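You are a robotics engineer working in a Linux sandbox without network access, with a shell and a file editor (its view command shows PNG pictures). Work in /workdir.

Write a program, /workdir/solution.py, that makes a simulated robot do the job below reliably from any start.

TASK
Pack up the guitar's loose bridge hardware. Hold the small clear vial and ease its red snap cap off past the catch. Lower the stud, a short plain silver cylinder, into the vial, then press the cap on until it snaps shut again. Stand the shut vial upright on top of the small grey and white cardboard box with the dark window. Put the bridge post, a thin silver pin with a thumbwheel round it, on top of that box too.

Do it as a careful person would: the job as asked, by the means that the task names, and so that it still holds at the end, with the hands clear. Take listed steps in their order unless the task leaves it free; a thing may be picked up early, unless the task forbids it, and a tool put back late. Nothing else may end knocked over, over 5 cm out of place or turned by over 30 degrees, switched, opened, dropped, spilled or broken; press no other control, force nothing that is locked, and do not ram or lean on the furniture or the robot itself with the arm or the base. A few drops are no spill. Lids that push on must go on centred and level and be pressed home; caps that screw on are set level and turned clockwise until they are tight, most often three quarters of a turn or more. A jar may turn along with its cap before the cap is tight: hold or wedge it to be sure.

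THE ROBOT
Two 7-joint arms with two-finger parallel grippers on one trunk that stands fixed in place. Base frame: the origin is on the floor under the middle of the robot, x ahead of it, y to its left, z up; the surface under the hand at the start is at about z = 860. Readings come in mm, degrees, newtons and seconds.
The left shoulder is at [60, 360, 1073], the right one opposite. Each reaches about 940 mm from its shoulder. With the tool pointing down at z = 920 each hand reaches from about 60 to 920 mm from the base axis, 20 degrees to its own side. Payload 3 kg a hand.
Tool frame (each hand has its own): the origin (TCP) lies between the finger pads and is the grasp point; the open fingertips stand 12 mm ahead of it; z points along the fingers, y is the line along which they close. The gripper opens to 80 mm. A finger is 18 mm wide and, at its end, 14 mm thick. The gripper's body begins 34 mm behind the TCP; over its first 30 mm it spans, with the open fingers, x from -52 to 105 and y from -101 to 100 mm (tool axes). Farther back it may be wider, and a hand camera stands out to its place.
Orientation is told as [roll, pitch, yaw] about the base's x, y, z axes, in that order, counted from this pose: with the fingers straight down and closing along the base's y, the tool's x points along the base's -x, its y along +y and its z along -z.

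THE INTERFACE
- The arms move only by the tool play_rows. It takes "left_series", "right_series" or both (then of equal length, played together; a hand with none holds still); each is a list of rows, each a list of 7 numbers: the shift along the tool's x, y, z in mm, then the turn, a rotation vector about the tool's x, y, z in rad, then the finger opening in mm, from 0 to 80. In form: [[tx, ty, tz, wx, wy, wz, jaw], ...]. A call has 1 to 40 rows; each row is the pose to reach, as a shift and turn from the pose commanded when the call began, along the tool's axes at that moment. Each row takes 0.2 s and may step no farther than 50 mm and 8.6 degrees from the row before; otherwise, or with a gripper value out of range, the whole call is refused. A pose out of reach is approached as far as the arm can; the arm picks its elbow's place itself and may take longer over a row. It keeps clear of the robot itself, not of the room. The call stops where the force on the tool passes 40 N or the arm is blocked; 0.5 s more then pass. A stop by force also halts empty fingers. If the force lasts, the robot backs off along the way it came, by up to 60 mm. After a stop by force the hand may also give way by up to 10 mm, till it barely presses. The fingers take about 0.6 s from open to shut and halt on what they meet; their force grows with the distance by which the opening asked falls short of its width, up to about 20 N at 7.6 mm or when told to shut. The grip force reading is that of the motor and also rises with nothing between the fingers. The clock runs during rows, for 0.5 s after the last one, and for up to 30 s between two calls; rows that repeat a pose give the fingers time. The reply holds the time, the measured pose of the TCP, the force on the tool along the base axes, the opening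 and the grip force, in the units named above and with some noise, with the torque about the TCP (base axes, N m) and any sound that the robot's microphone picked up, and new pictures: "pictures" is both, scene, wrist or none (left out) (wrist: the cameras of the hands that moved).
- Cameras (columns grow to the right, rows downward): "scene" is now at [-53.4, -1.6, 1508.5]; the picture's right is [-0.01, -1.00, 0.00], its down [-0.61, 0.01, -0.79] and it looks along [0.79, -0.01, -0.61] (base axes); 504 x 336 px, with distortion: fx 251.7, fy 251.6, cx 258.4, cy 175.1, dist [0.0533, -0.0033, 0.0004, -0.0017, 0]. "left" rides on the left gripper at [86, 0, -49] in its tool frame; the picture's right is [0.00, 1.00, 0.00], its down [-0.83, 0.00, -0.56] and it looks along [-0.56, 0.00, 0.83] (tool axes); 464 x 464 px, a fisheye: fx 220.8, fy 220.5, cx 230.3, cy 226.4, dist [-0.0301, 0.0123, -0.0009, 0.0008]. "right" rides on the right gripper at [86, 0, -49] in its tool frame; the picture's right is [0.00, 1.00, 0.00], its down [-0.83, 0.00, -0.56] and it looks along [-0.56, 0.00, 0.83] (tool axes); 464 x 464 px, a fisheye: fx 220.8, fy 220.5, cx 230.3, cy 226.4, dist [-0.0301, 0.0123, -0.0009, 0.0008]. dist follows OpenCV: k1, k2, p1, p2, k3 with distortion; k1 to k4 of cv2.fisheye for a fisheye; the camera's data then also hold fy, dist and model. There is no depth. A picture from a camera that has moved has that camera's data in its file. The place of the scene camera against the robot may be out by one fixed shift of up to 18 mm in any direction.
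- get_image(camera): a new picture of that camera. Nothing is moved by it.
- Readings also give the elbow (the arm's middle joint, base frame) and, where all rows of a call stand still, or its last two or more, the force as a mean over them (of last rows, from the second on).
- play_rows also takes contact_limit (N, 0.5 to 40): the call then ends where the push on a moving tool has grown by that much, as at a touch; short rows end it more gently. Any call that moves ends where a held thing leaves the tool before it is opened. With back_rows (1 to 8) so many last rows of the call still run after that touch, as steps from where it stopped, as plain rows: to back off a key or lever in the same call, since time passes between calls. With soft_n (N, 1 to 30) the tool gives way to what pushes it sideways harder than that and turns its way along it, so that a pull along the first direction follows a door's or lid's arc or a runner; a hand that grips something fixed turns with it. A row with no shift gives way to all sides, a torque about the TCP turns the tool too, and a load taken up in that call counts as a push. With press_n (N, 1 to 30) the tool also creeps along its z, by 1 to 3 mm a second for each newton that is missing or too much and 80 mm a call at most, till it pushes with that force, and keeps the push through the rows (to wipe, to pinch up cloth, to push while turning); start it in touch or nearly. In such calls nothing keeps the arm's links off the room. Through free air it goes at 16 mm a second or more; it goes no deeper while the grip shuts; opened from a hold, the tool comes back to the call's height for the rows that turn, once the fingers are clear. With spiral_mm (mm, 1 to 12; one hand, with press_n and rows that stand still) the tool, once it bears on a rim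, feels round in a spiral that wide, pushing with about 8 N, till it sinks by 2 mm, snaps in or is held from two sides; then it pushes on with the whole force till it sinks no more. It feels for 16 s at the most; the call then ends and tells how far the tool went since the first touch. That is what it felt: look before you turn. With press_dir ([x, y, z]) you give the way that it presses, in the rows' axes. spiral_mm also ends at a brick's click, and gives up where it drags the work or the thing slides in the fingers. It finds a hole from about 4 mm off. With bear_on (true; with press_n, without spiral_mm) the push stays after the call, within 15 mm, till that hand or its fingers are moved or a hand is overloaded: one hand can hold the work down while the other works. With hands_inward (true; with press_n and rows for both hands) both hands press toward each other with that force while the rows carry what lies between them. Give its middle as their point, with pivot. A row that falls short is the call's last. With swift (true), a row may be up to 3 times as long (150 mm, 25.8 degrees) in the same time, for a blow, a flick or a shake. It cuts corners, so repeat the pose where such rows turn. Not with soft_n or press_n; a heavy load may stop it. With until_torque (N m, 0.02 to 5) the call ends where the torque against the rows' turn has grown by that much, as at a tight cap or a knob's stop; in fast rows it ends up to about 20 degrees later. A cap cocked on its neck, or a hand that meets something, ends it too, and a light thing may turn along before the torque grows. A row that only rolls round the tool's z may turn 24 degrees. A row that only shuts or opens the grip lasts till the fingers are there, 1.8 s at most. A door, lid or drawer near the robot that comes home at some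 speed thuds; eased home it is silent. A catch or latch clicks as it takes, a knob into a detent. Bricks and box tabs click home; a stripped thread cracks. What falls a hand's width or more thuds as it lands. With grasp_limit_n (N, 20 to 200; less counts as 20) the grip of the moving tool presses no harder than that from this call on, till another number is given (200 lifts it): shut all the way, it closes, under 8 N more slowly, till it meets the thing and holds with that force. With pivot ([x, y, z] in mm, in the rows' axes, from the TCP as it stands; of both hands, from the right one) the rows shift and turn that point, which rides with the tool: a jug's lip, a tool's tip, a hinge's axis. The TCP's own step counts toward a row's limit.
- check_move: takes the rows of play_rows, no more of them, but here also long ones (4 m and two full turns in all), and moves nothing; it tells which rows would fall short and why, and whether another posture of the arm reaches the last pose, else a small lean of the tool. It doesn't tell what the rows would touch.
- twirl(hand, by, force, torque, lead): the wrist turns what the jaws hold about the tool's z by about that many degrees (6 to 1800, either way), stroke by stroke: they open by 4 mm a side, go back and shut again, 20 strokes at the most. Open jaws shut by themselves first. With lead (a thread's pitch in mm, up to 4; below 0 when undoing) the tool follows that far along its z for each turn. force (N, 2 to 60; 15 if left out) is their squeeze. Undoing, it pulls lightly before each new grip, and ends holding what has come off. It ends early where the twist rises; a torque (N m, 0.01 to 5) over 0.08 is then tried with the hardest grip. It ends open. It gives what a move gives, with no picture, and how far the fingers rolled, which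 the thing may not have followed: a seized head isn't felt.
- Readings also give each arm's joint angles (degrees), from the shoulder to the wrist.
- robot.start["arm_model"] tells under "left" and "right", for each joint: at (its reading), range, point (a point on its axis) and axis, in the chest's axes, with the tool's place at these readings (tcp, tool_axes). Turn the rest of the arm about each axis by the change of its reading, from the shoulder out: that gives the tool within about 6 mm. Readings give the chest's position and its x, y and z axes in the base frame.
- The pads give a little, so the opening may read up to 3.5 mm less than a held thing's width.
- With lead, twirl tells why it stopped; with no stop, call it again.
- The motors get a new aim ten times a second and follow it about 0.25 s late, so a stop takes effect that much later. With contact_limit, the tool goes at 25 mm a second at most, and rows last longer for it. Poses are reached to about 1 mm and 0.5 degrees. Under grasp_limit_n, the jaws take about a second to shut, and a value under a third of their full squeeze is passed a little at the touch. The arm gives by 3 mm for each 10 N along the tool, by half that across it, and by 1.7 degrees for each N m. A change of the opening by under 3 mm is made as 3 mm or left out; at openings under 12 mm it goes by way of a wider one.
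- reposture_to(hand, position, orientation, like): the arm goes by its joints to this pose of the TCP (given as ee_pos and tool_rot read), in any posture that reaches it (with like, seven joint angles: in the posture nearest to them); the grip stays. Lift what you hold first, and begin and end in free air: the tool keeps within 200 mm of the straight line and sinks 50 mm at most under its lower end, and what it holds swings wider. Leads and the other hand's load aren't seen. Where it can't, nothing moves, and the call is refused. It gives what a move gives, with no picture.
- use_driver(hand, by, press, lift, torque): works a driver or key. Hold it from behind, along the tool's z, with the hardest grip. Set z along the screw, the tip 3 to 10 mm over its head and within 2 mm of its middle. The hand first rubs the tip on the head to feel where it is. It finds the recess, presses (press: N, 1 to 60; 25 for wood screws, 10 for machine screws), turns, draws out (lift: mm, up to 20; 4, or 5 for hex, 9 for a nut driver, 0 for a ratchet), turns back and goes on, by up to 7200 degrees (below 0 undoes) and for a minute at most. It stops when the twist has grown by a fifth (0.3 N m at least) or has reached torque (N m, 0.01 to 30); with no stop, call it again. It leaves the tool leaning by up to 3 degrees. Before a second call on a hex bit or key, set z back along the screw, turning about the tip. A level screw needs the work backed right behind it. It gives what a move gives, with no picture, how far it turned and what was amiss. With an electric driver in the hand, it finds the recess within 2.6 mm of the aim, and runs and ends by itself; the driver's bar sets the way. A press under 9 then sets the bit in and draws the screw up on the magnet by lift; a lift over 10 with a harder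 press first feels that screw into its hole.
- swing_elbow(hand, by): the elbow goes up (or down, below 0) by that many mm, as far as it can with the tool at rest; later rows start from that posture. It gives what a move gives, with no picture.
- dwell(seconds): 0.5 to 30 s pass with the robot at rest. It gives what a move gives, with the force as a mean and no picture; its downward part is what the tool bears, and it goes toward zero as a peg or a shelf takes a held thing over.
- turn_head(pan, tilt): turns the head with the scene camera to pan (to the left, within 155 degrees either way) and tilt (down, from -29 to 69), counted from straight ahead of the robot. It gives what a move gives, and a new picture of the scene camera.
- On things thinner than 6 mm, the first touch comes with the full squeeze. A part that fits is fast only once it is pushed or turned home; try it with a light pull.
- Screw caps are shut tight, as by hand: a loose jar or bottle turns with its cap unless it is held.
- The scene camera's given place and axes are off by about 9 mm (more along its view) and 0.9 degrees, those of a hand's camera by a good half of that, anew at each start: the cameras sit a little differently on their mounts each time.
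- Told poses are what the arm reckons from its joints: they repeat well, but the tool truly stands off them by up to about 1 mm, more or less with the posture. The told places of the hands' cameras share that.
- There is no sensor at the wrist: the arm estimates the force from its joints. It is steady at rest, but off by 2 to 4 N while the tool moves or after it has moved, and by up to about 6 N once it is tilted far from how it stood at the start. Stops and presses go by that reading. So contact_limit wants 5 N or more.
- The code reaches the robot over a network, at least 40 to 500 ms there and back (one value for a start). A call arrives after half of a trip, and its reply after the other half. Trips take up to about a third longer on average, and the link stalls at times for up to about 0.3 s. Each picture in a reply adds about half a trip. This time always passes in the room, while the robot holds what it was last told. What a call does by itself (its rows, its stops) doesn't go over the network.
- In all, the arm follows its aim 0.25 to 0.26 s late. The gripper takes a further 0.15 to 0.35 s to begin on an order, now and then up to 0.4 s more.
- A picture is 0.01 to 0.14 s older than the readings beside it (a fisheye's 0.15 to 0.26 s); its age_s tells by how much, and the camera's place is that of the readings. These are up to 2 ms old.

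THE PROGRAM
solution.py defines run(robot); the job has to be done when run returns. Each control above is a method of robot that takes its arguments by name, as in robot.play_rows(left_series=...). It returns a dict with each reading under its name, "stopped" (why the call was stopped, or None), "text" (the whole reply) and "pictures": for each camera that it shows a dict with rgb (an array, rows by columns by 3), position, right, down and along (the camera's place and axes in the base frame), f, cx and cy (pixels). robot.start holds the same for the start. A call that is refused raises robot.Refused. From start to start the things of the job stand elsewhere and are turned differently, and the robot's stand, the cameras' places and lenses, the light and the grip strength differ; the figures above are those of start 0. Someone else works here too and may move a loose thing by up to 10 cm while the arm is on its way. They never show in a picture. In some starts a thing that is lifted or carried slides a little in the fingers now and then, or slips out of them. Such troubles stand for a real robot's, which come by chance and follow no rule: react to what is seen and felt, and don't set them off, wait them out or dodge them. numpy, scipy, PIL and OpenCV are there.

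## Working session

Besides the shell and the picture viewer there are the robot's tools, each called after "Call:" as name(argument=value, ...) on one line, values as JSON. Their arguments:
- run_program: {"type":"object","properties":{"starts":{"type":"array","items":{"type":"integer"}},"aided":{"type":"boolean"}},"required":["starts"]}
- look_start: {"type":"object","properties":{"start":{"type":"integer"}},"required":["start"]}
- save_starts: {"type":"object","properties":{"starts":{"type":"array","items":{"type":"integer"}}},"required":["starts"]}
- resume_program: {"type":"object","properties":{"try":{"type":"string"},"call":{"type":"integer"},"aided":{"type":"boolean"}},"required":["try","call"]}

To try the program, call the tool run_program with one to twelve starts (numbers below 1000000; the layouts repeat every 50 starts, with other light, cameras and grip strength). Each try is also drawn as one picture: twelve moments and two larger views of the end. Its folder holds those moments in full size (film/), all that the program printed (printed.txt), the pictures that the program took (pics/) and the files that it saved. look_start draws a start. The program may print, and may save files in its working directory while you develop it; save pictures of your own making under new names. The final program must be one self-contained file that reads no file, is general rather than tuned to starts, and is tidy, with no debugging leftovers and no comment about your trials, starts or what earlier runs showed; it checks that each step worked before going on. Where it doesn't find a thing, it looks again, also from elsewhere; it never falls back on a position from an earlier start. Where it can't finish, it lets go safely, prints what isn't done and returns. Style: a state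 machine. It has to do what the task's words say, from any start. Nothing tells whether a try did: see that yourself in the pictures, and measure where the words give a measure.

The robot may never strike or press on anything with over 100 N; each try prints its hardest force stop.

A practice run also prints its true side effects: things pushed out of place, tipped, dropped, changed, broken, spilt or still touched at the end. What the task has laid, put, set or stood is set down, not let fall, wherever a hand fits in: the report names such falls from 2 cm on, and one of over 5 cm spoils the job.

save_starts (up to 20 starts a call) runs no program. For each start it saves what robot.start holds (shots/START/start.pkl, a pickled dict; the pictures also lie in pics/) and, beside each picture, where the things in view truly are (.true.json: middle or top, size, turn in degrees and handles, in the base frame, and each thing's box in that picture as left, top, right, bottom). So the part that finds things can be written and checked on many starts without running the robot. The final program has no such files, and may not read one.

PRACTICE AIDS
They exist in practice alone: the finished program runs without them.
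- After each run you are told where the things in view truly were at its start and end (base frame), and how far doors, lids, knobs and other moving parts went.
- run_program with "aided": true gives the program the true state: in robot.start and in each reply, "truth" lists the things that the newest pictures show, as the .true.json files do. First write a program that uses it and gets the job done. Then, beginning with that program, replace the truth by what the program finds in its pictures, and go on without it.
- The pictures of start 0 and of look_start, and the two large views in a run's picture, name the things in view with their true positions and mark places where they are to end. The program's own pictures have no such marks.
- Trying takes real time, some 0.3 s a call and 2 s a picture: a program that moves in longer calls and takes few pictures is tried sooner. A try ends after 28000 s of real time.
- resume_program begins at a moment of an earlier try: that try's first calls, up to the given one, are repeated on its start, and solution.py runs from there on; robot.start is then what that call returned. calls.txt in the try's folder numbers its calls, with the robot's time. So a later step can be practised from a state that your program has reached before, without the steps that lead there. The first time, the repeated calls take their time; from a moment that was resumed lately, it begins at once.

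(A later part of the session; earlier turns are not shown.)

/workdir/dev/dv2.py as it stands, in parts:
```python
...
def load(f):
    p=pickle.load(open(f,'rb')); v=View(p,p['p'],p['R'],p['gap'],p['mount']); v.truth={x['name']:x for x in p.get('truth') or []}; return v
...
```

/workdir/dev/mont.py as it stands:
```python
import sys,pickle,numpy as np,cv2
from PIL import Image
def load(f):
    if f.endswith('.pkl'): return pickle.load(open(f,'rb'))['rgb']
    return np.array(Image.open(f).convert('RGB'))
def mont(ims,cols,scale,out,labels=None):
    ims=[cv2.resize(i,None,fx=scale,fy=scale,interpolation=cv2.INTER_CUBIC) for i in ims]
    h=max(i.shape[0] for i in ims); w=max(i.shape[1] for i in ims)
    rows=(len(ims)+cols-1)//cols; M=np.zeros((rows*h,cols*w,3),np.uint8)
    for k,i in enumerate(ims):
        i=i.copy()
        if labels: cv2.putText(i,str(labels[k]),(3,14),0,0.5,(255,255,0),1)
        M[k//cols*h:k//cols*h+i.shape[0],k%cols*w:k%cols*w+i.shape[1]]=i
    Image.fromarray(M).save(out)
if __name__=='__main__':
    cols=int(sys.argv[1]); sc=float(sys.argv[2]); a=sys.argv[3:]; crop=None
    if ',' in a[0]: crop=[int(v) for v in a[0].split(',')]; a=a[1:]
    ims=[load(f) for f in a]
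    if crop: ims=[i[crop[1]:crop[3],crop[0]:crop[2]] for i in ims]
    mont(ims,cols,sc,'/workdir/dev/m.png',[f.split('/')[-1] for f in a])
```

Call:
run_program(starts=[5478,5529,6022,6028,6029,6038,6015,6019,6001,6002,6003,6004])

```text
start 5478: the program ran to its end; ended at 333 s after 200 calls; force stops 0; side effects: none; picture: runs/037_start5478/film.png
truly, at the start (base frame, mm): fret wire vial middle [550.0, 100.0, 878.0], turned -90.0 degrees; tailpiece stud middle [847.0, -210.0, 868.0], turned -90.0 degrees; bridge box middle [798.0, -262.0, 876.0], turned -68.0 degrees; bridge post middle [588.0, 205.0, 867.0], turned 59.0 degrees; unfinished guitar body middle [598.0, -340.0, 899.0], turned -95.0 degrees; body routing template middle [520.0, -238.0, 868.0], turned -90.0 degrees; red vial cap middle [550.0, 100.0, 902.0], turned -90.0 degrees; green pencil middle [659.0, -467.0, 925.0], turned 121.0 degrees; box flap middle [773.0, -203.0, 877.0], turned to -0.0 degrees (shut 0.0, open 150.0); maple headstock veneer middle [745.0, 380.0, 861.0], turned -93.0 degrees; cavity cover template middle [695.0, -50.0, 862.0], turned -90.0 degrees; drill chuck key middle [782.0, -351.0, 869.0], turned -180.0 degrees; test box level knob middle [802.0, -78.0, 903.0], turned to 0.0 degrees (shut 0.0, open 270.0); pickup test box middle [789.0, -103.0, 880.0], turned -122.0 degrees; small yellow screwdriver middle [793.0, -367.0, 866.0], turned 43.0 degrees; vernier caliper middle [712.0, -43.0, 866.0], turned -106.0 degrees
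truly, at the end (base frame, mm): fret wire vial middle [813.0, -299.0, 911.0], turned 88.0 degrees; tailpiece stud middle [813.0, -299.0, 904.0], turned 93.0 degrees; bridge box middle [798.0, -262.0, 876.0], turned -68.0 degrees; bridge post middle [787.0, -237.0, 900.0], turned -70.0 degrees; red vial cap middle [813.0, -299.0, 935.0], turned 89.0 degrees; box flap middle [773.0, -203.0, 877.0], turned to -0.0 degrees (shut 0.0, open 150.0); test box toggle switch middle [753.0, -130.0, 908.0], turned to 32.0 degrees (shut 32.0, open -32.0); pickup test box middle [789.0, -103.0, 880.0], turned -122.0 degrees; test box level knob middle [802.0, -78.0, 903.0], turned to 0.0 degrees (shut 0.0, open 270.0); drill chuck key middle [782.0, -351.0, 869.0], turned -180.0 degrees; small yellow screwdriver middle [793.0, -367.0, 866.0], turned 43.0 degrees; amber screwdriver middle [814.0, -371.0, 868.0], turned 53.0 degrees; long steel ruler middle [972.0, -314.0, 886.0], turned -107.0 degrees; vernier caliper middle [712.0, -43.0, 866.0], turned -106.0 degrees; cavity cover template middle [695.0, -50.0, 862.0], turned -90.0 degrees; black centre punch middle [806.0, -424.0, 865.0], turned -123.0 degrees
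truly, parts that move: box flap turns from 0 (shut) to 150 (open) degrees: -0 at the start, -0 to -0 on the way, -0 at the end; test box level knob turns from 0 (shut) to 270 (open) degrees: 0 at the start, 0 to 0 on the way, 0 at the end; middle bench drawer slides from 0 (shut) to 340 (open) mm: 0 at the start, 0 to 0 on the way, 0 at the end; caliper slider slides from 0 (shut) to 110 (open) mm: -0 at the start, -0 to -0 on the way, -0 at the end; test box toggle switch turns from 32 (shut) to -32 (open) degrees: 32 at the start, 32 to 32 on the way, 32 at the end; notebook cover turns from 0 (shut) to 175 (open) degrees: -0 at the start, -0 to -0 on the way, -0 at the end; right bench drawer slides from 0 (shut) to 340 (open) mm: 62 at the start, 62 to 62 on the way, 62 at the end
bring_round: the fingers didn't get round the post
The job is done.

start 5529: the program ran to its end; ended at 331 s after 178 calls; force stops 0; side effects: none; picture: runs/037_start5529/film.png
truly, at the start (base frame, mm): fret wire vial middle [450.0, 150.0, 878.0], turned -90.0 degrees; tailpiece stud middle [747.0, -160.0, 868.0], turned -90.0 degrees; bridge box middle [698.0, -212.0, 876.0], turned -68.0 degrees; bridge post middle [535.0, 372.0, 867.0], turned 42.0 degrees; green pencil middle [559.0, -417.0, 925.0], turned 121.0 degrees; unfinished guitar body middle [498.0, -290.0, 899.0], turned -95.0 degrees; drill chuck key middle [682.0, -300.0, 869.0], turned -180.0 degrees; small yellow screwdriver middle [693.0, -316.0, 866.0], turned 43.0 degrees; amber screwdriver middle [714.0, -320.0, 868.0], turned 53.0 degrees; box flap middle [673.0, -153.0, 877.0], turned to -0.0 degrees (shut 0.0, open 150.0); black centre punch middle [707.0, -373.0, 865.0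], turned -123.0 degrees; red vial cap middle [450.0, 150.0, 902.0], turned -90.0 degrees; green set square middle [726.0, -511.0, 908.0], turned -134.0 degrees; body routing template middle [421.0, -188.0, 868.0], turned -90.0 degrees; pickup test box middle [689.0, -53.0, 880.0], turned -122.0 degrees; test box level knob middle [702.0, -28.0, 903.0], turned to 0.0 degrees (shut 0.0, open 270.0)
truly, at the end (base frame, mm): fret wire vial middle [712.0, -249.0, 911.0], turned 89.0 degrees; tailpiece stud middle [710.0, -249.0, 904.0], turned 87.0 degrees; bridge box middle [698.0, -212.0, 876.0], turned -68.0 degrees; bridge post middle [681.0, -174.0, 900.0], turned 111.0 degrees; red vial cap middle [712.0, -249.0, 935.0], turned 90.0 degrees; box flap middle [673.0, -153.0, 877.0], turned to -0.0 degrees (shut 0.0, open 150.0); test box toggle switch middle [653.0, -80.0, 908.0], turned to 32.0 degrees (shut 32.0, open -32.0); pickup test box middle [689.0, -53.0, 880.0], turned -122.0 degrees; test box level knob middle [702.0, -28.0, 903.0], turned to 0.0 degrees (shut 0.0, open 270.0); drill chuck key middle [682.0, -300.0, 869.0], turned -180.0 degrees; small yellow screwdriver middle [693.0, -316.0, 866.0], turned 43.0 degrees; amber screwdriver middle [714.0, -320.0, 868.0], turned 53.0 degrees; long steel ruler middle [872.0, -264.0, 886.0], turned -107.0 degrees; vernier caliper middle [612.0, 8.0, 866.0], turned -106.0 degrees; cavity cover template middle [595.0, 0.0, 862.0], turned -90.0 degrees; black centre punch middle [707.0, -373.0, 865.0], turned -123.0 degrees
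truly, parts that move: box flap turns from 0 (shut) to 150 (open) degrees: -0 at the start, -0 to -0 on the way, -0 at the end; test box level knob turns from 0 (shut) to 270 (open) degrees: 0 at the start, 0 to 0 on the way, 0 at the end; caliper slider slides from 0 (shut) to 110 (open) mm: -0 at the start, -0 to -0 on the way, -0 at the end; test box toggle switch turns from 32 (shut) to -32 (open) degrees: 32 at the start, 32 to 32 on the way, 32 at the end; middle bench drawer slides from 0 (shut) to 340 (open) mm: 0 at the start, 0 to 0 on the way, 0 at the end; ceiling spotlight switch turns from -28 (shut) to 28 (open) degrees: 28 at the start, 28 to 28 on the way, 28 at the end; notebook cover turns from 0 (shut) to 175 (open) degrees: -0 at the start, -0 to -0 on the way, -0 at the end
The job is done.

start 6022: the program ran to its end; ended at 284 s after 167 calls; force stops 0; side effects: none; picture: runs/037_start6022/film.png
truly, at the start (base frame, mm): fret wire vial middle [400.0, 100.0, 878.0], turned -90.0 degrees; tailpiece stud middle [697.0, -210.0, 868.0], turned -90.0 degrees; bridge box middle [648.0, -262.0, 876.0], turned -68.0 degrees; bridge post middle [396.0, 228.0, 867.0], turned 121.0 degrees; unfinished guitar body middle [448.0, -340.0, 899.0], turned -95.0 degrees; green pencil middle [509.0, -467.0, 925.0], turned 121.0 degrees; body routing template middle [371.0, -238.0, 868.0], turned -90.0 degrees; box flap middle [623.0, -203.0, 877.0], turned to -0.0 degrees (shut 0.0, open 150.0); drill chuck key middle [632.0, -350.0, 869.0], turned -180.0 degrees; red vial cap middle [400.0, 100.0, 902.0], turned -90.0 degrees; small yellow screwdriver middle [643.0, -366.0, 866.0], turned 43.0 degrees; amber screwdriver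 middle [664.0, -370.0, 868.0], turned 53.0 degrees; black centre punch middle [657.0, -423.0, 865.0], turned -123.0 degrees; pickup test box middle [639.0, -103.0, 880.0], turned -122.0 degrees; test box level knob middle [652.0, -78.0, 903.0], turned to 0.0 degrees (shut 0.0, open 270.0); caliper slider middle [584.0, 11.0, 867.0], slid to -0.0 (shut 0.0, open 110.0)
truly, at the end (base frame, mm): fret wire vial middle [661.0, -298.0, 911.0], turned 90.0 degrees; tailpiece stud middle [661.0, -297.0, 904.0], turned 88.0 degrees; bridge box middle [648.0, -262.0, 876.0], turned -68.0 degrees; bridge post middle [636.0, -236.0, 900.0], turned -67.0 degrees; red vial cap middle [661.0, -298.0, 935.0], turned 89.0 degrees; box flap middle [623.0, -203.0, 877.0], turned to 0.0 degrees (shut 0.0, open 150.0); test box toggle switch middle [603.0, -130.0, 908.0], turned to 32.0 degrees (shut 32.0, open -32.0); pickup test box middle [639.0, -103.0, 880.0], turned -122.0 degrees; test box level knob middle [652.0, -78.0, 903.0], turned to 0.0 degrees (shut 0.0, open 270.0); drill chuck key middle [632.0, -350.0, 869.0], turned -180.0 degrees; small yellow screwdriver middle [643.0, -366.0, 866.0], turned 43.0 degrees; amber screwdriver middle [664.0, -370.0, 868.0], turned 53.0 degrees; long steel ruler middle [822.0, -314.0, 886.0], turned -107.0 degrees; vernier caliper middle [562.0, -42.0, 866.0], turned -106.0 degrees; cavity cover template middle [545.0, -50.0, 862.0], turned -90.0 degrees; black centre punch middle [657.0, -423.0, 865.0], turned -123.0 degrees
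truly, parts that move: box flap turns from 0 (shut) to 150 (open) degrees: -0 at the start, -0 to -0 on the way, 0 at the end; test box level knob turns from 0 (shut) to 270 (open) degrees: 0 at the start, 0 to 0 on the way, 0 at the end; caliper slider slides from 0 (shut) to 110 (open) mm: -0 at the start, -0 to -0 on the way, -0 at the end; test box toggle switch turns from 32 (shut) to -32 (open) degrees: 32 at the start, 32 to 32 on the way, 32 at the end; middle bench drawer slides from 0 (shut) to 340 (open) mm: 0 at the start, 0 to 0 on the way, 0 at the end; bench lamp switch turns from -28 (shut) to 28 (open) degrees: 28 at the start, 28 to 28 on the way, 28 at the end; ceiling spotlight switch turns from -28 (shut) to 28 (open) degrees: 28 at the start, 28 to 28 on the way, 28 at the end; notebook cover turns from 0 (shut) to 175 (open) degrees: -0 at the start, -0 to -0 on the way, -0 at the end
The job is done.

start 6028: the program ran to its end; ended at 828 s after 482 calls; force stops 0; side effects: none; picture: runs/037_start6028/film.png
truly, at the start (base frame, mm): fret wire vial middle [550.0, 100.0, 878.0], turned -90.0 degrees; tailpiece stud middle [847.0, -210.0, 868.0], turned -90.0 degrees; bridge box middle [798.0, -262.0, 876.0], turned -68.0 degrees; bridge post middle [588.0, 205.0, 867.0], turned 59.0 degrees; red vial cap middle [550.0, 100.0, 902.0], turned -90.0 degrees; unfinished guitar body middle [598.0, -340.0, 899.0], turned -95.0 degrees; green pencil middle [659.0, -467.0, 925.0], turned 121.0 degrees; body routing template middle [521.0, -238.0, 868.0], turned -90.0 degrees; box flap middle [773.0, -203.0, 877.0], turned to -0.0 degrees (shut 0.0, open 150.0); drill chuck key middle [782.0, -350.0, 869.0], turned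 -180.0 degrees; small yellow screwdriver middle [793.0, -366.0, 866.0], turned 43.0 degrees; amber screwdriver middle [814.0, -370.0, 868.0], turned 53.0 degrees; test box level knob middle [802.0, -78.0, 903.0], turned to 0.0 degrees (shut 0.0, open 270.0); pickup test box middle [789.0, -103.0, 880.0], turned -122.0 degrees; black centre punch middle [807.0, -423.0, 865.0], turned -123.0 degrees; cavity cover template middle [695.0, -50.0, 862.0], turned -90.0 degrees
truly, at the end (base frame, mm): fret wire vial middle [812.0, -299.0, 911.0], turned 93.0 degrees; tailpiece stud middle [812.0, -300.0, 904.0], turned 178.0 degrees; bridge box middle [798.0, -262.0, 876.0], turned -68.0 degrees; bridge post middle [782.0, -223.0, 900.0], turned 111.0 degrees; red vial cap middle [812.0, -299.0, 935.0], turned 89.0 degrees; box flap middle [773.0, -203.0, 877.0], turned to 0.0 degrees (shut 0.0, open 150.0); test box toggle switch middle [753.0, -130.0, 908.0], turned to 32.0 degrees (shut 32.0, open -32.0); pickup test box middle [789.0, -103.0, 880.0], turned -122.0 degrees; test box level knob middle [802.0, -78.0, 903.0], turned to -0.0 degrees (shut 0.0, open 270.0); drill chuck key middle [782.0, -350.0, 869.0], turned -180.0 degrees; small yellow screwdriver middle [793.0, -366.0, 866.0], turned 43.0 degrees; amber screwdriver middle [814.0, -370.0, 868.0], turned 53.0 degrees; long steel ruler middle [972.0, -314.0, 886.0], turned -107.0 degrees; vernier caliper middle [712.0, -42.0, 866.0], turned -106.0 degrees; cavity cover template middle [695.0, -50.0, 862.0], turned -90.0 degrees; black centre punch middle [807.0, -423.0, 865.0], turned -123.0 degrees
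truly, parts that move: box flap turns from 0 (shut) to 150 (open) degrees: -0 at the start, -0 to -0 on the way, 0 at the end; test box level knob turns from 0 (shut) to 270 (open) degrees: 0 at the start, 0 to 0 on the way, -0 at the end; middle bench drawer slides from 0 (shut) to 340 (open) mm: 0 at the start, 0 to 0 on the way, 0 at the end; caliper slider slides from 0 (shut) to 110 (open) mm: -0 at the start, -0 to -0 on the way, -0 at the end; test box toggle switch turns from 32 (shut) to -32 (open) degrees: 32 at the start, 32 to 32 on the way, 32 at the end; right bench drawer slides from 0 (shut) to 340 (open) mm: 62 at the start, 62 to 62 on the way, 62 at the end; notebook cover turns from 0 (shut) to 175 (open) degrees: -0 at the start, -0 to -0 on the way, -0 at the end
insert_stud: the stud slipped out of the right hand
insert_stud: the stud slipped out of the right hand
set_aside: the stud slipped out of the right hand
bring_round: the fingers didn't get round the stud
bring_round: the fingers didn't get round the stud
insert_stud: the stud slipped out of the right hand
The job is done.

start 6029: the program ran to its end; ended at 300 s after 181 calls; force stops 0; side effects: none; picture: runs/037_start6029/film.png
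truly, at the start (base frame, mm): fret wire vial middle [450.0, 150.0, 878.0], turned -90.0 degrees; tailpiece stud middle [747.0, -160.0, 868.0], turned -90.0 degrees; bridge box middle [698.0, -212.0, 876.0], turned -68.0 degrees; bridge post middle [535.0, 372.0, 867.0], turned 42.0 degrees; box flap middle [673.0, -153.0, 877.0], turned to -0.0 degrees (shut 0.0, open 150.0); unfinished guitar body middle [498.0, -290.0, 899.0], turned -95.0 degrees; drill chuck key middle [682.0, -300.0, 869.0], turned -180.0 degrees; green pencil middle [559.0, -417.0, 925.0], turned 121.0 degrees; red vial cap middle [450.0, 150.0, 902.0], turned -90.0 degrees; test box level knob middle [702.0, -28.0, 903.0], turned to 0.0 degrees (shut 0.0, open 270.0); small yellow screwdriver middle [693.0, -316.0, 866.0], turned 43.0 degrees; amber screwdriver middle [714.0, -320.0, 868.0], turned 53.0 degrees; pickup test box middle [689.0, -53.0, 880.0], turned -122.0 degrees; black centre punch middle [707.0, -373.0, 865.0], turned -123.0 degrees; black humbucker pickup middle [770.0, 270.0, 869.0], turned -69.0 degrees; caliper slider middle [634.0, 61.0, 867.0], slid to -0.0 (shut 0.0, open 110.0)
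truly, at the end (base frame, mm): fret wire vial middle [712.0, -247.0, 911.0], turned 90.0 degrees; tailpiece stud middle [711.0, -248.0, 904.0], turned 88.0 degrees; bridge box middle [698.0, -212.0, 876.0], turned -68.0 degrees; bridge post middle [681.0, -173.0, 900.0], turned 109.0 degrees; red vial cap middle [712.0, -247.0, 935.0], turned 89.0 degrees; box flap middle [673.0, -153.0, 877.0], turned to -0.0 degrees (shut 0.0, open 150.0); test box toggle switch middle [653.0, -80.0, 908.0], turned to 32.0 degrees (shut 32.0, open -32.0); pickup test box middle [689.0, -53.0, 880.0], turned -122.0 degrees; test box level knob middle [702.0, -28.0, 903.0], turned to 0.0 degrees (shut 0.0, open 270.0); drill chuck key middle [682.0, -300.0, 869.0], turned -180.0 degrees; small yellow screwdriver middle [693.0, -316.0, 866.0], turned 43.0 degrees; amber screwdriver middle [714.0, -320.0, 868.0], turned 53.0 degrees; long steel ruler middle [872.0, -264.0, 886.0], turned -107.0 degrees; vernier caliper middle [612.0, 8.0, 866.0], turned -106.0 degrees; cavity cover template middle [595.0, 0.0, 862.0], turned -90.0 degrees; black centre punch middle [707.0, -373.0, 865.0], turned -123.0 degrees
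truly, parts that move: box flap turns from 0 (shut) to 150 (open) degrees: -0 at the start, -0 to -0 on the way, -0 at the end; test box level knob turns from 0 (shut) to 270 (open) degrees: 0 at the start, 0 to 0 on the way, 0 at the end; caliper slider slides from 0 (shut) to 110 (open) mm: -0 at the start, -0 to -0 on the way, -0 at the end; test box toggle switch turns from 32 (shut) to -32 (open) degrees: 32 at the start, 32 to 32 on the way, 32 at the end; middle bench drawer slides from 0 (shut) to 340 (open) mm: 0 at the start, 0 to 0 on the way, 0 at the end; notebook cover turns from 0 (shut) to 175 (open) degrees: -0 at the start, -0 to -0 on the way, -0 at the end
The job is done.

start 6038: the program ran to its end; ended at 280 s after 166 calls; force stops 0; side effects: none; picture: runs/037_start6038/film.png
truly, at the start (base frame, mm): fret wire vial middle [450.0, 150.0, 878.0], turned -90.0 degrees; tailpiece stud middle [747.0, -160.0, 868.0], turned -90.0 degrees; bridge box middle [698.0, -212.0, 876.0], turned -68.0 degrees; bridge post middle [499.0, 221.0, 867.0], turned -106.0 degrees; unfinished guitar body middle [498.0, -290.0, 899.0], turned -95.0 degrees; box flap middle [673.0, -153.0, 877.0], turned to -0.0 degrees (shut 0.0, open 150.0); green pencil middle [559.0, -417.0, 925.0], turned 121.0 degrees; drill chuck key middle [682.0, -301.0, 869.0], turned -180.0 degrees; small yellow screwdriver middle [693.0, -317.0, 866.0], turned 43.0 degrees; body routing template middle [420.0, -188.0, 868.0], turned -90.0 degrees; amber screwdriver middle [714.0, -321.0, 868.0], turned 53.0 degrees; pickup test box middle [689.0, -53.0, 880.0], turned -122.0 degrees; test box level knob middle [702.0, -28.0, 903.0], turned to 0.0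 degrees (shut 0.0, open 270.0); red vial cap middle [450.0, 150.0, 902.0], turned -90.0 degrees; black centre punch middle [706.0, -374.0, 865.0], turned -123.0 degrees; cavity cover template middle [595.0, 0.0, 862.0], turned -90.0 degrees
truly, at the end (base frame, mm): fret wire vial middle [712.0, -247.0, 911.0], turned 89.0 degrees; tailpiece stud middle [711.0, -246.0, 904.0], turned 86.0 degrees; bridge box middle [698.0, -212.0, 876.0], turned -68.0 degrees; bridge post middle [682.0, -173.0, 900.0], turned 117.0 degrees; red vial cap middle [712.0, -247.0, 935.0], turned 95.0 degrees; box flap middle [673.0, -153.0, 877.0], turned to -0.0 degrees (shut 0.0, open 150.0); test box toggle switch middle [653.0, -80.0, 908.0], turned to 32.0 degrees (shut 32.0, open -32.0); pickup test box middle [689.0, -53.0, 880.0], turned -122.0 degrees; test box level knob middle [702.0, -28.0, 903.0], turned to 0.0 degrees (shut 0.0, open 270.0); drill chuck key middle [682.0, -301.0, 869.0], turned -180.0 degrees; small yellow screwdriver middle [693.0, -317.0, 866.0], turned 43.0 degrees; amber screwdriver middle [714.0, -321.0, 868.0], turned 53.0 degrees; long steel ruler middle [872.0, -264.0, 886.0], turned -107.0 degrees; vernier caliper middle [612.0, 8.0, 866.0], turned -106.0 degrees; cavity cover template middle [595.0, 0.0, 862.0], turned -90.0 degrees; black centre punch middle [706.0, -374.0, 865.0], turned -123.0 degrees
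truly, parts that move: box flap turns from 0 (shut) to 150 (open) degrees: -0 at the start, -0 to -0 on the way, -0 at the end; test box level knob turns from 0 (shut) to 270 (open) degrees: 0 at the start, 0 to 0 on the way, 0 at the end; test box toggle switch turns from 32 (shut) to -32 (open) degrees: 32 at the start, 32 to 32 on the way, 32 at the end; caliper slider slides from 0 (shut) to 110 (open) mm: -0 at the start, -0 to -0 on the way, -0 at the end; middle bench drawer slides from 0 (shut) to 340 (open) mm: 0 at the start, 0 to 0 on the way, 0 at the end; bench lamp switch turns from -28 (shut) to 28 (open) degrees: 28 at the start, 28 to 28 on the way, 28 at the end; notebook cover turns from 0 (shut) to 175 (open) degrees: -0 at the start, -0 to -0 on the way, -0 at the end
The job is done.

start 6015: the program ran to its end; ended at 465 s after 270 calls; force stops 0; side effects: none; picture: runs/037_start6015/film.png
truly, at the start (base frame, mm): fret wire vial middle [550.0, 100.0, 878.0], turned -90.0 degrees; tailpiece stud middle [847.0, -210.0, 868.0], turned -90.0 degrees; bridge box middle [798.0, -262.0, 876.0], turned -68.0 degrees; bridge post middle [629.0, 139.0, 867.0], turned 158.0 degrees; red vial cap middle [550.0, 100.0, 902.0], turned -90.0 degrees; unfinished guitar body middle [598.0, -340.0, 899.0], turned -95.0 degrees; green pencil middle [659.0, -467.0, 925.0], turned 121.0 degrees; body routing template middle [520.0, -238.0, 868.0], turned -90.0 degrees; drill chuck key middle [782.0, -351.0, 869.0], turned -180.0 degrees; small yellow screwdriver middle [793.0, -367.0, 866.0], turned 43.0 degrees; box flap middle [773.0, -203.0, 877.0], turned to -0.0 degrees (shut 0.0, open 150.0); amber screwdriver middle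 [814.0, -371.0, 868.0], turned 53.0 degrees; maple headstock veneer middle [745.0, 380.0, 861.0], turned -93.0 degrees; black centre punch middle [806.0, -424.0, 865.0], turned -123.0 degrees; green set square middle [826.0, -561.0, 908.0], turned -134.0 degrees; caliper slider middle [734.0, 11.0, 867.0], slid to -0.0 (shut 0.0, open 110.0)
truly, at the end (base frame, mm): fret wire vial middle [810.0, -297.0, 911.0], turned 87.0 degrees; tailpiece stud middle [809.0, -296.0, 904.0], turned -49.0 degrees; bridge box middle [798.0, -262.0, 876.0], turned -68.0 degrees; bridge post middle [783.0, -223.0, 900.0], turned 113.0 degrees; red vial cap middle [810.0, -297.0, 935.0], turned -177.0 degrees; box flap middle [773.0, -203.0, 877.0], turned to 0.0 degrees (shut 0.0, open 150.0); test box toggle switch middle [753.0, -130.0, 908.0], turned to 32.0 degrees (shut 32.0, open -32.0); pickup test box middle [789.0, -103.0, 880.0], turned -122.0 degrees; test box level knob middle [802.0, -78.0, 903.0], turned to 0.0 degrees (shut 0.0, open 270.0); drill chuck key middle [782.0, -351.0, 869.0], turned -180.0 degrees; small yellow screwdriver middle [793.0, -367.0, 866.0], turned 43.0 degrees; amber screwdriver middle [814.0, -371.0, 868.0], turned 53.0 degrees; long steel ruler middle [972.0, -314.0, 886.0], turned -107.0 degrees; vernier caliper middle [712.0, -43.0, 866.0], turned -106.0 degrees; cavity cover template middle [695.0, -50.0, 862.0], turned -90.0 degrees; black centre punch middle [806.0, -424.0, 865.0], turned -123.0 degrees
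truly, parts that move: box flap turns from 0 (shut) to 150 (open) degrees: -0 at the start, -0 to -0 on the way, 0 at the end; caliper slider slides from 0 (shut) to 110 (open) mm: -0 at the start, -0 to -0 on the way, -0 at the end; middle bench drawer slides from 0 (shut) to 340 (open) mm: 0 at the start, 0 to 0 on the way, 0 at the end; test box level knob turns from 0 (shut) to 270 (open) degrees: 0 at the start, 0 to 0 on the way, 0 at the end; test box toggle switch turns from 32 (shut) to -32 (open) degrees: 32 at the start, 32 to 32 on the way, 32 at the end; ceiling spotlight switch turns from -28 (shut) to 28 (open) degrees: 28 at the start, 28 to 28 on the way, 28 at the end; bench lamp switch turns from -28 (shut) to 28 (open) degrees: 28 at the start, 28 to 28 on the way, 28 at the end; notebook cover turns from 0 (shut) to 175 (open) degrees: -0 at the start, -0 to -0 on the way, -0 at the end
park: the cap slipped out of the right hand
insert_stud: the stud slipped out of the right hand
The job is done.

start 6019: the program ran to its end; ended at 477 s after 297 calls; force stops 0; side effects: none; picture: runs/037_start6019/film.png
truly, at the start (base frame, mm): fret wire vial middle [550.0, 150.0, 878.0], turned -90.0 degrees; tailpiece stud middle [847.0, -160.0, 868.0], turned -90.0 degrees; bridge box middle [798.0, -212.0, 876.0], turned -68.0 degrees; bridge post middle [672.0, 339.0, 867.0], turned -43.0 degrees; red vial cap middle [550.0, 150.0, 902.0], turned -90.0 degrees; unfinished guitar body middle [598.0, -290.0, 899.0], turned -95.0 degrees; box flap middle [773.0, -153.0, 877.0], turned to -0.0 degrees (shut 0.0, open 150.0); body routing template middle [521.0, -188.0, 868.0], turned -90.0 degrees; green pencil middle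 [659.0, -417.0, 925.0], turned 121.0 degrees; drill chuck key middle [782.0, -300.0, 869.0], turned -180.0 degrees; test box level knob middle [802.0, -28.0, 903.0], turned to 0.0 degrees (shut 0.0, open 270.0); pickup test box middle [789.0, -53.0, 880.0], turned -122.0 degrees; small yellow screwdriver middle [793.0, -316.0, 866.0], turned 43.0 degrees; cavity cover template middle [695.0, 0.0, 862.0], turned -90.0 degrees; amber screwdriver middle [814.0, -320.0, 868.0], turned 53.0 degrees; vernier caliper middle [712.0, 8.0, 866.0], turned -106.0 degrees
truly, at the end (base frame, mm): fret wire vial middle [810.0, -247.0, 911.0], turned 94.0 degrees; tailpiece stud middle [809.0, -247.0, 904.0], turned 82.0 degrees; bridge box middle [797.0, -211.0, 876.0], turned -68.0 degrees; bridge post middle [782.0, -172.0, 900.0], turned 112.0 degrees; red vial cap middle [810.0, -247.0, 935.0], turned 23.0 degrees; box flap middle [773.0, -152.0, 877.0], turned to -0.0 degrees (shut 0.0, open 150.0); test box toggle switch middle [753.0, -80.0, 908.0], turned to 32.0 degrees (shut 32.0, open -32.0); pickup test box middle [789.0, -53.0, 880.0], turned -122.0 degrees; test box level knob middle [802.0, -28.0, 903.0], turned to 0.0 degrees (shut 0.0, open 270.0); drill chuck key middle [782.0, -300.0, 869.0], turned -180.0 degrees; small yellow screwdriver middle [793.0, -316.0, 866.0], turned 43.0 degrees; amber screwdriver middle [814.0, -320.0, 868.0], turned 53.0 degrees; long steel ruler middle [972.0, -264.0, 886.0], turned -107.0 degrees; vernier caliper middle [712.0, 8.0, 866.0], turned -106.0 degrees; cavity cover template middle [695.0, 0.0, 862.0], turned -90.0 degrees; black centre punch middle [807.0, -373.0, 865.0], turned -123.0 degrees
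truly, parts that move: box flap turns from 0 (shut) to 150 (open) degrees: -0 at the start, -0 to -0 on the way, -0 at the end; test box level knob turns from 0 (shut) to 270 (open) degrees: 0 at the start, 0 to 0 on the way, 0 at the end; caliper slider slides from 0 (shut) to 110 (open) mm: -0 at the start, -0 to -0 on the way, -0 at the end; test box toggle switch turns from 32 (shut) to -32 (open) degrees: 32 at the start, 32 to 32 on the way, 32 at the end; middle bench drawer slides from 0 (shut) to 340 (open) mm: 0 at the start, 0 to 0 on the way, 0 at the end; right bench drawer slides from 0 (shut) to 340 (open) mm: 62 at the start, 62 to 62 on the way, 62 at the end; notebook cover turns from 0 (shut) to 175 (open) degrees: -0 at the start, -0 to -0 on the way, -0 at the end; polarity switch turns from -28 (shut) to 28 (open) degrees: -28 at the start, -28 to -28 on the way, -28 at the end
insert_stud: the stud slipped out of the right hand
take_cap: the cap is no longer where it was
take_cap: the cap is no longer where it was
take_cap: the cap is no longer where it was
The job is done.

start 6001: the program ran to its end; ended at 315 s after 162 calls; force stops 0; side effects: none; picture: runs/037_start6001/film.png
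truly, at the start (base frame, mm): fret wire vial middle [550.0, 150.0, 878.0], turned -90.0 degrees; tailpiece stud middle [847.0, -160.0, 868.0], turned -90.0 degrees; bridge box middle [798.0, -212.0, 876.0], turned -68.0 degrees; bridge post middle [432.0, 259.0, 867.0], turned 150.0 degrees; red vial cap middle [550.0, 150.0, 902.0], turned -90.0 degrees; unfinished guitar body middle [598.0, -290.0, 899.0], turned -95.0 degrees; box flap middle [773.0, -153.0, 877.0], turned to -0.0 degrees (shut 0.0, open 150.0); green pencil middle [659.0, -417.0, 925.0], turned 121.0 degrees; body routing template middle [521.0, -188.0, 868.0], turned -90.0 degrees; drill chuck key middle [782.0, -300.0, 869.0], turned -180.0 degrees; test box level knob middle [802.0, -28.0, 903.0], turned to 0.0 degrees (shut 0.0, open 270.0); pickup test box middle [789.0, -53.0, 880.0], turned -122.0 degrees; small yellow screwdriver middle [793.0, -316.0, 866.0], turned 43.0 degrees; caliper slider middle [734.0, 61.0, 867.0], slid to -0.0 (shut 0.0, open 110.0); amber screwdriver middle [814.0, -320.0, 868.0], turned 53.0 degrees; cavity cover template middle [695.0, 0.0, 862.0], turned -90.0 degrees
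truly, at the end (base frame, mm): fret wire vial middle [814.0, -247.0, 911.0], turned 90.0 degrees; tailpiece stud middle [814.0, -247.0, 904.0], turned 91.0 degrees; bridge box middle [798.0, -212.0, 876.0], turned -68.0 degrees; bridge post middle [782.0, -173.0, 900.0], turned 113.0 degrees; red vial cap middle [814.0, -247.0, 935.0], turned 90.0 degrees; box flap middle [773.0, -153.0, 877.0], turned to 0.0 degrees (shut 0.0, open 150.0); test box toggle switch middle [753.0, -80.0, 908.0], turned to 32.0 degrees (shut 32.0, open -32.0); pickup test box middle [789.0, -53.0, 880.0], turned -122.0 degrees; test box level knob middle [802.0, -28.0, 903.0], turned to 0.0 degrees (shut 0.0, open 270.0); drill chuck key middle [782.0, -300.0, 869.0], turned -180.0 degrees; small yellow screwdriver middle [793.0, -316.0, 866.0], turned 43.0 degrees; amber screwdriver middle [814.0, -320.0, 868.0], turned 53.0 degrees; long steel ruler middle [972.0, -264.0, 886.0], turned -107.0 degrees; vernier caliper middle [712.0, 8.0, 866.0], turned -106.0 degrees; cavity cover template middle [695.0, 0.0, 862.0], turned -90.0 degrees; black centre punch middle [807.0, -373.0, 865.0], turned -123.0 degrees
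truly, parts that move: box flap turns from 0 (shut) to 150 (open) degrees: -0 at the start, -0 to -0 on the way, 0 at the end; test box level knob turns from 0 (shut) to 270 (open) degrees: 0 at the start, 0 to 0 on the way, 0 at the end; caliper slider slides from 0 (shut) to 110 (open) mm: -0 at the start, -0 to -0 on the way, -0 at the end; test box toggle switch turns from 32 (shut) to -32 (open) degrees: 32 at the start, 32 to 32 on the way, 32 at the end; middle bench drawer slides from 0 (shut) to 340 (open) mm: 0 at the start, 0 to 0 on the way, 0 at the end; right bench drawer slides from 0 (shut) to 340 (open) mm: 62 at the start, 62 to 62 on the way, 62 at the end; notebook cover turns from 0 (shut) to 175 (open) degrees: -0 at the start, -0 to -0 on the way, -0 at the end
The job is done.

start 6002: the program ran to its end; ended at 364 s after 190 calls; force stops 0; side effects: none; picture: runs/037_start6002/film.png
truly, at the start (base frame, mm): fret wire vial middle [500.0, 100.0, 878.0], turned -90.0 degrees; tailpiece stud middle [797.0, -210.0, 868.0], turned -90.0 degrees; bridge box middle [748.0, -262.0, 876.0], turned -68.0 degrees; bridge post middle [457.0, 403.0, 867.0], turned -20.0 degrees; unfinished guitar body middle [548.0, -340.0, 899.0], turned -95.0 degrees; red vial cap middle [500.0, 100.0, 902.0], turned -90.0 degrees; body routing template middle [471.0, -238.0, 868.0], turned -90.0 degrees; box flap middle [723.0, -203.0, 877.0], turned to -0.0 degrees (shut 0.0, open 150.0); test box level knob middle [752.0, -78.0, 903.0], turned to 0.0 degrees (shut 0.0, open 270.0); pickup test box middle [739.0, -103.0, 880.0], turned -122.0 degrees; cavity cover template middle [645.0, -50.0, 862.0], turned -90.0 degrees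; green pencil middle [609.0, -467.0, 925.0], turned 121.0 degrees; maple headstock veneer middle [695.0, 380.0, 861.0], turned -93.0 degrees; vernier caliper middle [662.0, -42.0, 866.0], turned -106.0 degrees; drill chuck key middle [732.0, -350.0, 869.0], turned -180.0 degrees; small yellow screwdriver middle [743.0, -366.0, 866.0], turned 43.0 degrees
truly, at the end (base frame, mm): fret wire vial middle [761.0, -299.0, 911.0], turned 91.0 degrees; tailpiece stud middle [761.0, -299.0, 904.0], turned 94.0 degrees; bridge box middle [748.0, -262.0, 876.0], turned -68.0 degrees; bridge post middle [733.0, -232.0, 900.0], turned -155.0 degrees; red vial cap middle [761.0, -299.0, 935.0], turned 91.0 degrees; box flap middle [724.0, -203.0, 877.0], turned to 0.0 degrees (shut 0.0, open 150.0); test box toggle switch middle [703.0, -130.0, 908.0], turned to 32.0 degrees (shut 32.0, open -32.0); pickup test box middle [739.0, -103.0, 880.0], turned -122.0 degrees; test box level knob middle [752.0, -78.0, 903.0], turned to 0.0 degrees (shut 0.0, open 270.0); drill chuck key middle [732.0, -350.0, 869.0], turned -180.0 degrees; small yellow screwdriver middle [743.0, -366.0, 866.0], turned 43.0 degrees; amber screwdriver middle [764.0, -370.0, 868.0], turned 53.0 degrees; long steel ruler middle [922.0, -314.0, 886.0], turned -107.0 degrees; vernier caliper middle [662.0, -42.0, 866.0], turned -106.0 degrees; cavity cover template middle [645.0, -50.0, 862.0], turned -90.0 degrees; black centre punch middle [757.0, -423.0, 865.0], turned -123.0 degrees
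truly, parts that move: box flap turns from 0 (shut) to 150 (open) degrees: -0 at the start, -0 to -0 on the way, 0 at the end; test box level knob turns from 0 (shut) to 270 (open) degrees: 0 at the start, 0 to 0 on the way, 0 at the end; middle bench drawer slides from 0 (shut) to 340 (open) mm: 0 at the start, 0 to 0 on the way, 0 at the end; caliper slider slides from 0 (shut) to 110 (open) mm: -0 at the start, -0 to -0 on the way, -0 at the end; test box toggle switch turns from 32 (shut) to -32 (open) degrees: 32 at the start, 32 to 32 on the way, 32 at the end; notebook cover turns from 0 (shut) to 175 (open) degrees: -0 at the start, -0 to -0 on the way, -0 at the end; right bench drawer slides from 0 (shut) to 340 (open) mm: 62 at the start, 62 to 62 on the way, 62 at the end
take_post: the fingers didn't get round the post
The job is done.

start 6003: the program ran to its end; ended at 351 s after 178 calls; force stops 0; side effects: none; picture: runs/037_start6003/film.png
truly, at the start (base frame, mm): fret wire vial middle [500.0, 100.0, 878.0], turned -90.0 degrees; tailpiece stud middle [797.0, -210.0, 868.0], turned -90.0 degrees; bridge box middle [748.0, -262.0, 876.0], turned -68.0 degrees; bridge post middle [409.0, 160.0, 867.0], turned 121.0 degrees; red vial cap middle [500.0, 100.0, 902.0], turned -90.0 degrees; caliper slider middle [684.0, 11.0, 867.0], slid to -0.0 (shut 0.0, open 110.0); unfinished guitar body middle [548.0, -340.0, 899.0], turned -95.0 degrees; vernier caliper middle [662.0, -42.0, 866.0], turned -106.0 degrees; cavity cover template middle [645.0, -50.0, 862.0], turned -90.0 degrees; box flap middle [723.0, -203.0, 877.0], turned to -0.0 degrees (shut 0.0, open 150.0); green pencil middle [609.0, -467.0, 925.0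], turned 121.0 degrees; body routing template middle [470.0, -238.0, 868.0], turned -90.0 degrees; test box level knob middle [752.0, -78.0, 903.0], turned to 0.0 degrees (shut 0.0, open 270.0); black humbucker pickup middle [820.0, 220.0, 869.0], turned -69.0 degrees; maple headstock veneer middle [695.0, 380.0, 861.0], turned -93.0 degrees; drill chuck key middle [732.0, -351.0, 869.0], turned -180.0 degrees
truly, at the end (base frame, mm): fret wire vial middle [763.0, -298.0, 911.0], turned 89.0 degrees; tailpiece stud middle [762.0, -297.0, 904.0], turned 84.0 degrees; bridge box middle [748.0, -262.0, 876.0], turned -68.0 degrees; bridge post middle [731.0, -228.0, 900.0], turned -159.0 degrees; red vial cap middle [763.0, -298.0, 935.0], turned 94.0 degrees; box flap middle [723.0, -203.0, 877.0], turned to -0.0 degrees (shut 0.0, open 150.0); test box toggle switch middle [703.0, -130.0, 908.0], turned to 32.0 degrees (shut 32.0, open -32.0); pickup test box middle [739.0, -103.0, 880.0], turned -122.0 degrees; test box level knob middle [752.0, -78.0, 903.0], turned to 0.0 degrees (shut 0.0, open 270.0); drill chuck key middle [732.0, -351.0, 869.0], turned -180.0 degrees; small yellow screwdriver middle [743.0, -367.0, 866.0], turned 43.0 degrees; amber screwdriver middle [764.0, -371.0, 868.0], turned 53.0 degrees; long steel ruler middle [922.0, -314.0, 886.0], turned -107.0 degrees; vernier caliper middle [662.0, -42.0, 866.0], turned -106.0 degrees; cavity cover template middle [645.0, -50.0, 862.0], turned -90.0 degrees; black centre punch middle [756.0, -424.0, 865.0], turned -123.0 degrees
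truly, parts that move: caliper slider slides from 0 (shut) to 110 (open) mm: -0 at the start, -0 to -0 on the way, -0 at the end; box flap turns from 0 (shut) to 150 (open) degrees: -0 at the start, -0 to -0 on the way, -0 at the end; test box level knob turns from 0 (shut) to 270 (open) degrees: 0 at the start, 0 to 0 on the way, 0 at the end; middle bench drawer slides from 0 (shut) to 340 (open) mm: 0 at the start, 0 to 0 on the way, 0 at the end; test box toggle switch turns from 32 (shut) to -32 (open) degrees: 32 at the start, 32 to 32 on the way, 32 at the end; bench lamp switch turns from -28 (shut) to 28 (open) degrees: 28 at the start, 28 to 28 on the way, 28 at the end; ceiling spotlight switch turns from -28 (shut) to 28 (open) degrees: 28 at the start, 28 to 28 on the way, 28 at the end; notebook cover turns from 0 (shut) to 175 (open) degrees: -0 at the start, -0 to -0 on the way, -0 at the end
take_post: the fingers didn't get round the post
The job is done.

start 6004: the program ran to its end; ended at 262 s after 160 calls; force stops 0; side effects: none; picture: runs/037_start6004/film.png
truly, at the start (base frame, mm): fret wire vial middle [500.0, 100.0, 878.0], turned -90.0 degrees; tailpiece stud middle [797.0, -210.0, 868.0], turned -90.0 degrees; bridge box middle [748.0, -262.0, 876.0], turned -68.0 degrees; bridge post middle [537.0, 123.0, 867.0], turned 122.0 degrees; unfinished guitar body middle [548.0, -340.0, 899.0], turned -95.0 degrees; box flap middle [723.0, -203.0, 877.0], turned to -0.0 degrees (shut 0.0, open 150.0); green pencil middle [609.0, -467.0, 925.0], turned 121.0 degrees; body routing template middle [470.0, -238.0, 868.0], turned -90.0 degrees; drill chuck key middle [732.0, -351.0, 869.0], turned -180.0 degrees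; small yellow screwdriver middle [743.0, -367.0, 866.0], turned 43.0 degrees; test box level knob middle [752.0, -78.0, 903.0], turned to 0.0 degrees (shut 0.0, open 270.0); pickup test box middle [739.0, -103.0, 880.0], turned -122.0 degrees; amber screwdriver middle [764.0, -371.0, 868.0], turned 53.0 degrees; red vial cap middle [500.0, 100.0, 902.0], turned -90.0 degrees; cavity cover template middle [645.0, -50.0, 862.0], turned -90.0 degrees; black centre punch middle [756.0, -424.0, 865.0], turned -123.0 degrees
truly, at the end (base frame, mm): fret wire vial middle [759.0, -297.0, 911.0], turned 72.0 degrees; tailpiece stud middle [758.0, -296.0, 904.0], turned 92.0 degrees; bridge box middle [748.0, -262.0, 876.0], turned -68.0 degrees; bridge post middle [733.0, -224.0, 900.0], turned 114.0 degrees; red vial cap middle [759.0, -297.0, 935.0], turned 72.0 degrees; box flap middle [723.0, -203.0, 877.0], turned to -0.0 degrees (shut 0.0, open 150.0); test box toggle switch middle [703.0, -130.0, 908.0], turned to 32.0 degrees (shut 32.0, open -32.0); pickup test box middle [739.0, -103.0, 880.0], turned -122.0 degrees; test box level knob middle [752.0, -78.0, 903.0], turned to 0.0 degrees (shut 0.0, open 270.0); drill chuck key middle [732.0, -351.0, 869.0], turned -180.0 degrees; small yellow screwdriver middle [743.0, -367.0, 866.0], turned 43.0 degrees; amber screwdriver middle [764.0, -371.0, 868.0], turned 53.0 degrees; vernier caliper middle [662.0, -42.0, 866.0], turned -106.0 degrees; long steel ruler middle [922.0, -314.0, 886.0], turned -107.0 degrees; cavity cover template middle [645.0, -50.0, 862.0], turned -90.0 degrees; black centre punch middle [756.0, -424.0, 865.0], turned -123.0 degrees
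truly, parts that move: box flap turns from 0 (shut) to 150 (open) degrees: -0 at the start, -0 to -0 on the way, -0 at the end; test box level knob turns from 0 (shut) to 270 (open) degrees: 0 at the start, 0 to 0 on the way, 0 at the end; test box toggle switch turns from 32 (shut) to -32 (open) degrees: 32 at the start, 32 to 32 on the way, 32 at the end; caliper slider slides from 0 (shut) to 110 (open) mm: -0 at the start, -0 to -0 on the way, -0 at the end; middle bench drawer slides from 0 (shut) to 340 (open) mm: 0 at the start, 0 to 0 on the way, 0 at the end; ceiling spotlight switch turns from -28 (shut) to 28 (open) degrees: 28 at the start, 28 to 28 on the way, 28 at the end; bench lamp switch turns from -28 (shut) to 28 (open) degrees: 28 at the start, 28 to 28 on the way, 28 at the end; notebook cover turns from 0 (shut) to 175 (open) degrees: -0 at the start, -0 to -0 on the way, -0 at the end
The job is done.
```

```bash
cd /workdir/runs/037_start6019; python3 - <<'E'
import json,glob,os
for f in sorted(glob.glob('pics/*.json'))[16:]:
    d=json.load(open(f)); print(os.path.basename(f)[:-5], [round(v) for v in d['position']],end='; ')
E
```

```text
034_right [414, 142, 1059]; 036_right [532, 35, 1058]; 039_right [619, -100, 1059]; 041_right [494, 96, 1146]; 043_right [566, 156, 1021]; 047_right [629, 185, 996]; 065_right [530, 83, 1102]; 075_right [569, -42, 1110]; 087_right [808, -225, 1119]; 089_right [860, -169, 1008]; 093_right [921, -132, 972]; 109_right [836, -361, 1059]; 111_right [822, -213, 1059]; 114_right [779, -70, 1060]; 116_right [712, 61, 1059]; 118_right [618, 177, 1060]; 120_right [505, 274, 1060]; 123_right [414, 144, 1059]; 125_right [532, 36, 1059]; 127_right [618, -101, 1059]; 130_right [865, -169, 1011]; 133_right [925, -145, 972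]; 149_left [531, 220, 918]; 157_left [531, 219, 918]; 160_right [454, -109, 959]; 165_right [455, -39, 1007]; 168_right [480, -105, 959]; 171_right [462, -37, 1007]; 175_right [479, -105, 959]; 178_right [462, -37, 1006]; 180_right [461, -36, 1147]; 182_right [459, -38, 1007]; 184_right [484, 74, 1146]; 186_right [457, -44, 1007]; 189_right [434, -57, 1146]; 191_right [460, -37, 1007]; 193_right [434, 205, 1145]; 195_right [585, 171, 1147]; 197_right [463, -39, 1007]; 200_right [552, 325, 1176]; 202_right [836, -361, 1057]; 204_right [821, -212, 1059]; 206_right [779, -70, 1060]; 208_right [711, 61, 1059]; 210_right [619, 178, 1059]; 213_right [505, 274, 1059]; 215_right [413, 143, 1059]; 217_right [532, 34, 1059]; 219_right [619, -100, 1060]; 222_right [466, -17, 1006]; 233_right [505, 80, 999]; 243_right [495, 87, 1007]; 246_right [560, 64, 959]; 278_right [805, -227, 1060]; 288_right [804, -228, 1080]; 291_left [475, 291, 1147]; 293_left [650, 340, 1007]; 295_left [653, 354, 1007]; 307_left [462, 109, 999]; 318_right [516, 80, 1007]; 320_right [543, 67, 1007]; 330_right [750, -95, 1060]; 340_right [750, -95, 1061]; 
```

```bash
cd /workdir/runs/037_start6019/pics; python3 /workdir/dev/mont.py 4 0.8 075_right.png 160_right.png 165_right.png 168_right.png 171_right.png 175_right.png 222_right.png 233_right.png
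```

```text
(no output)
```

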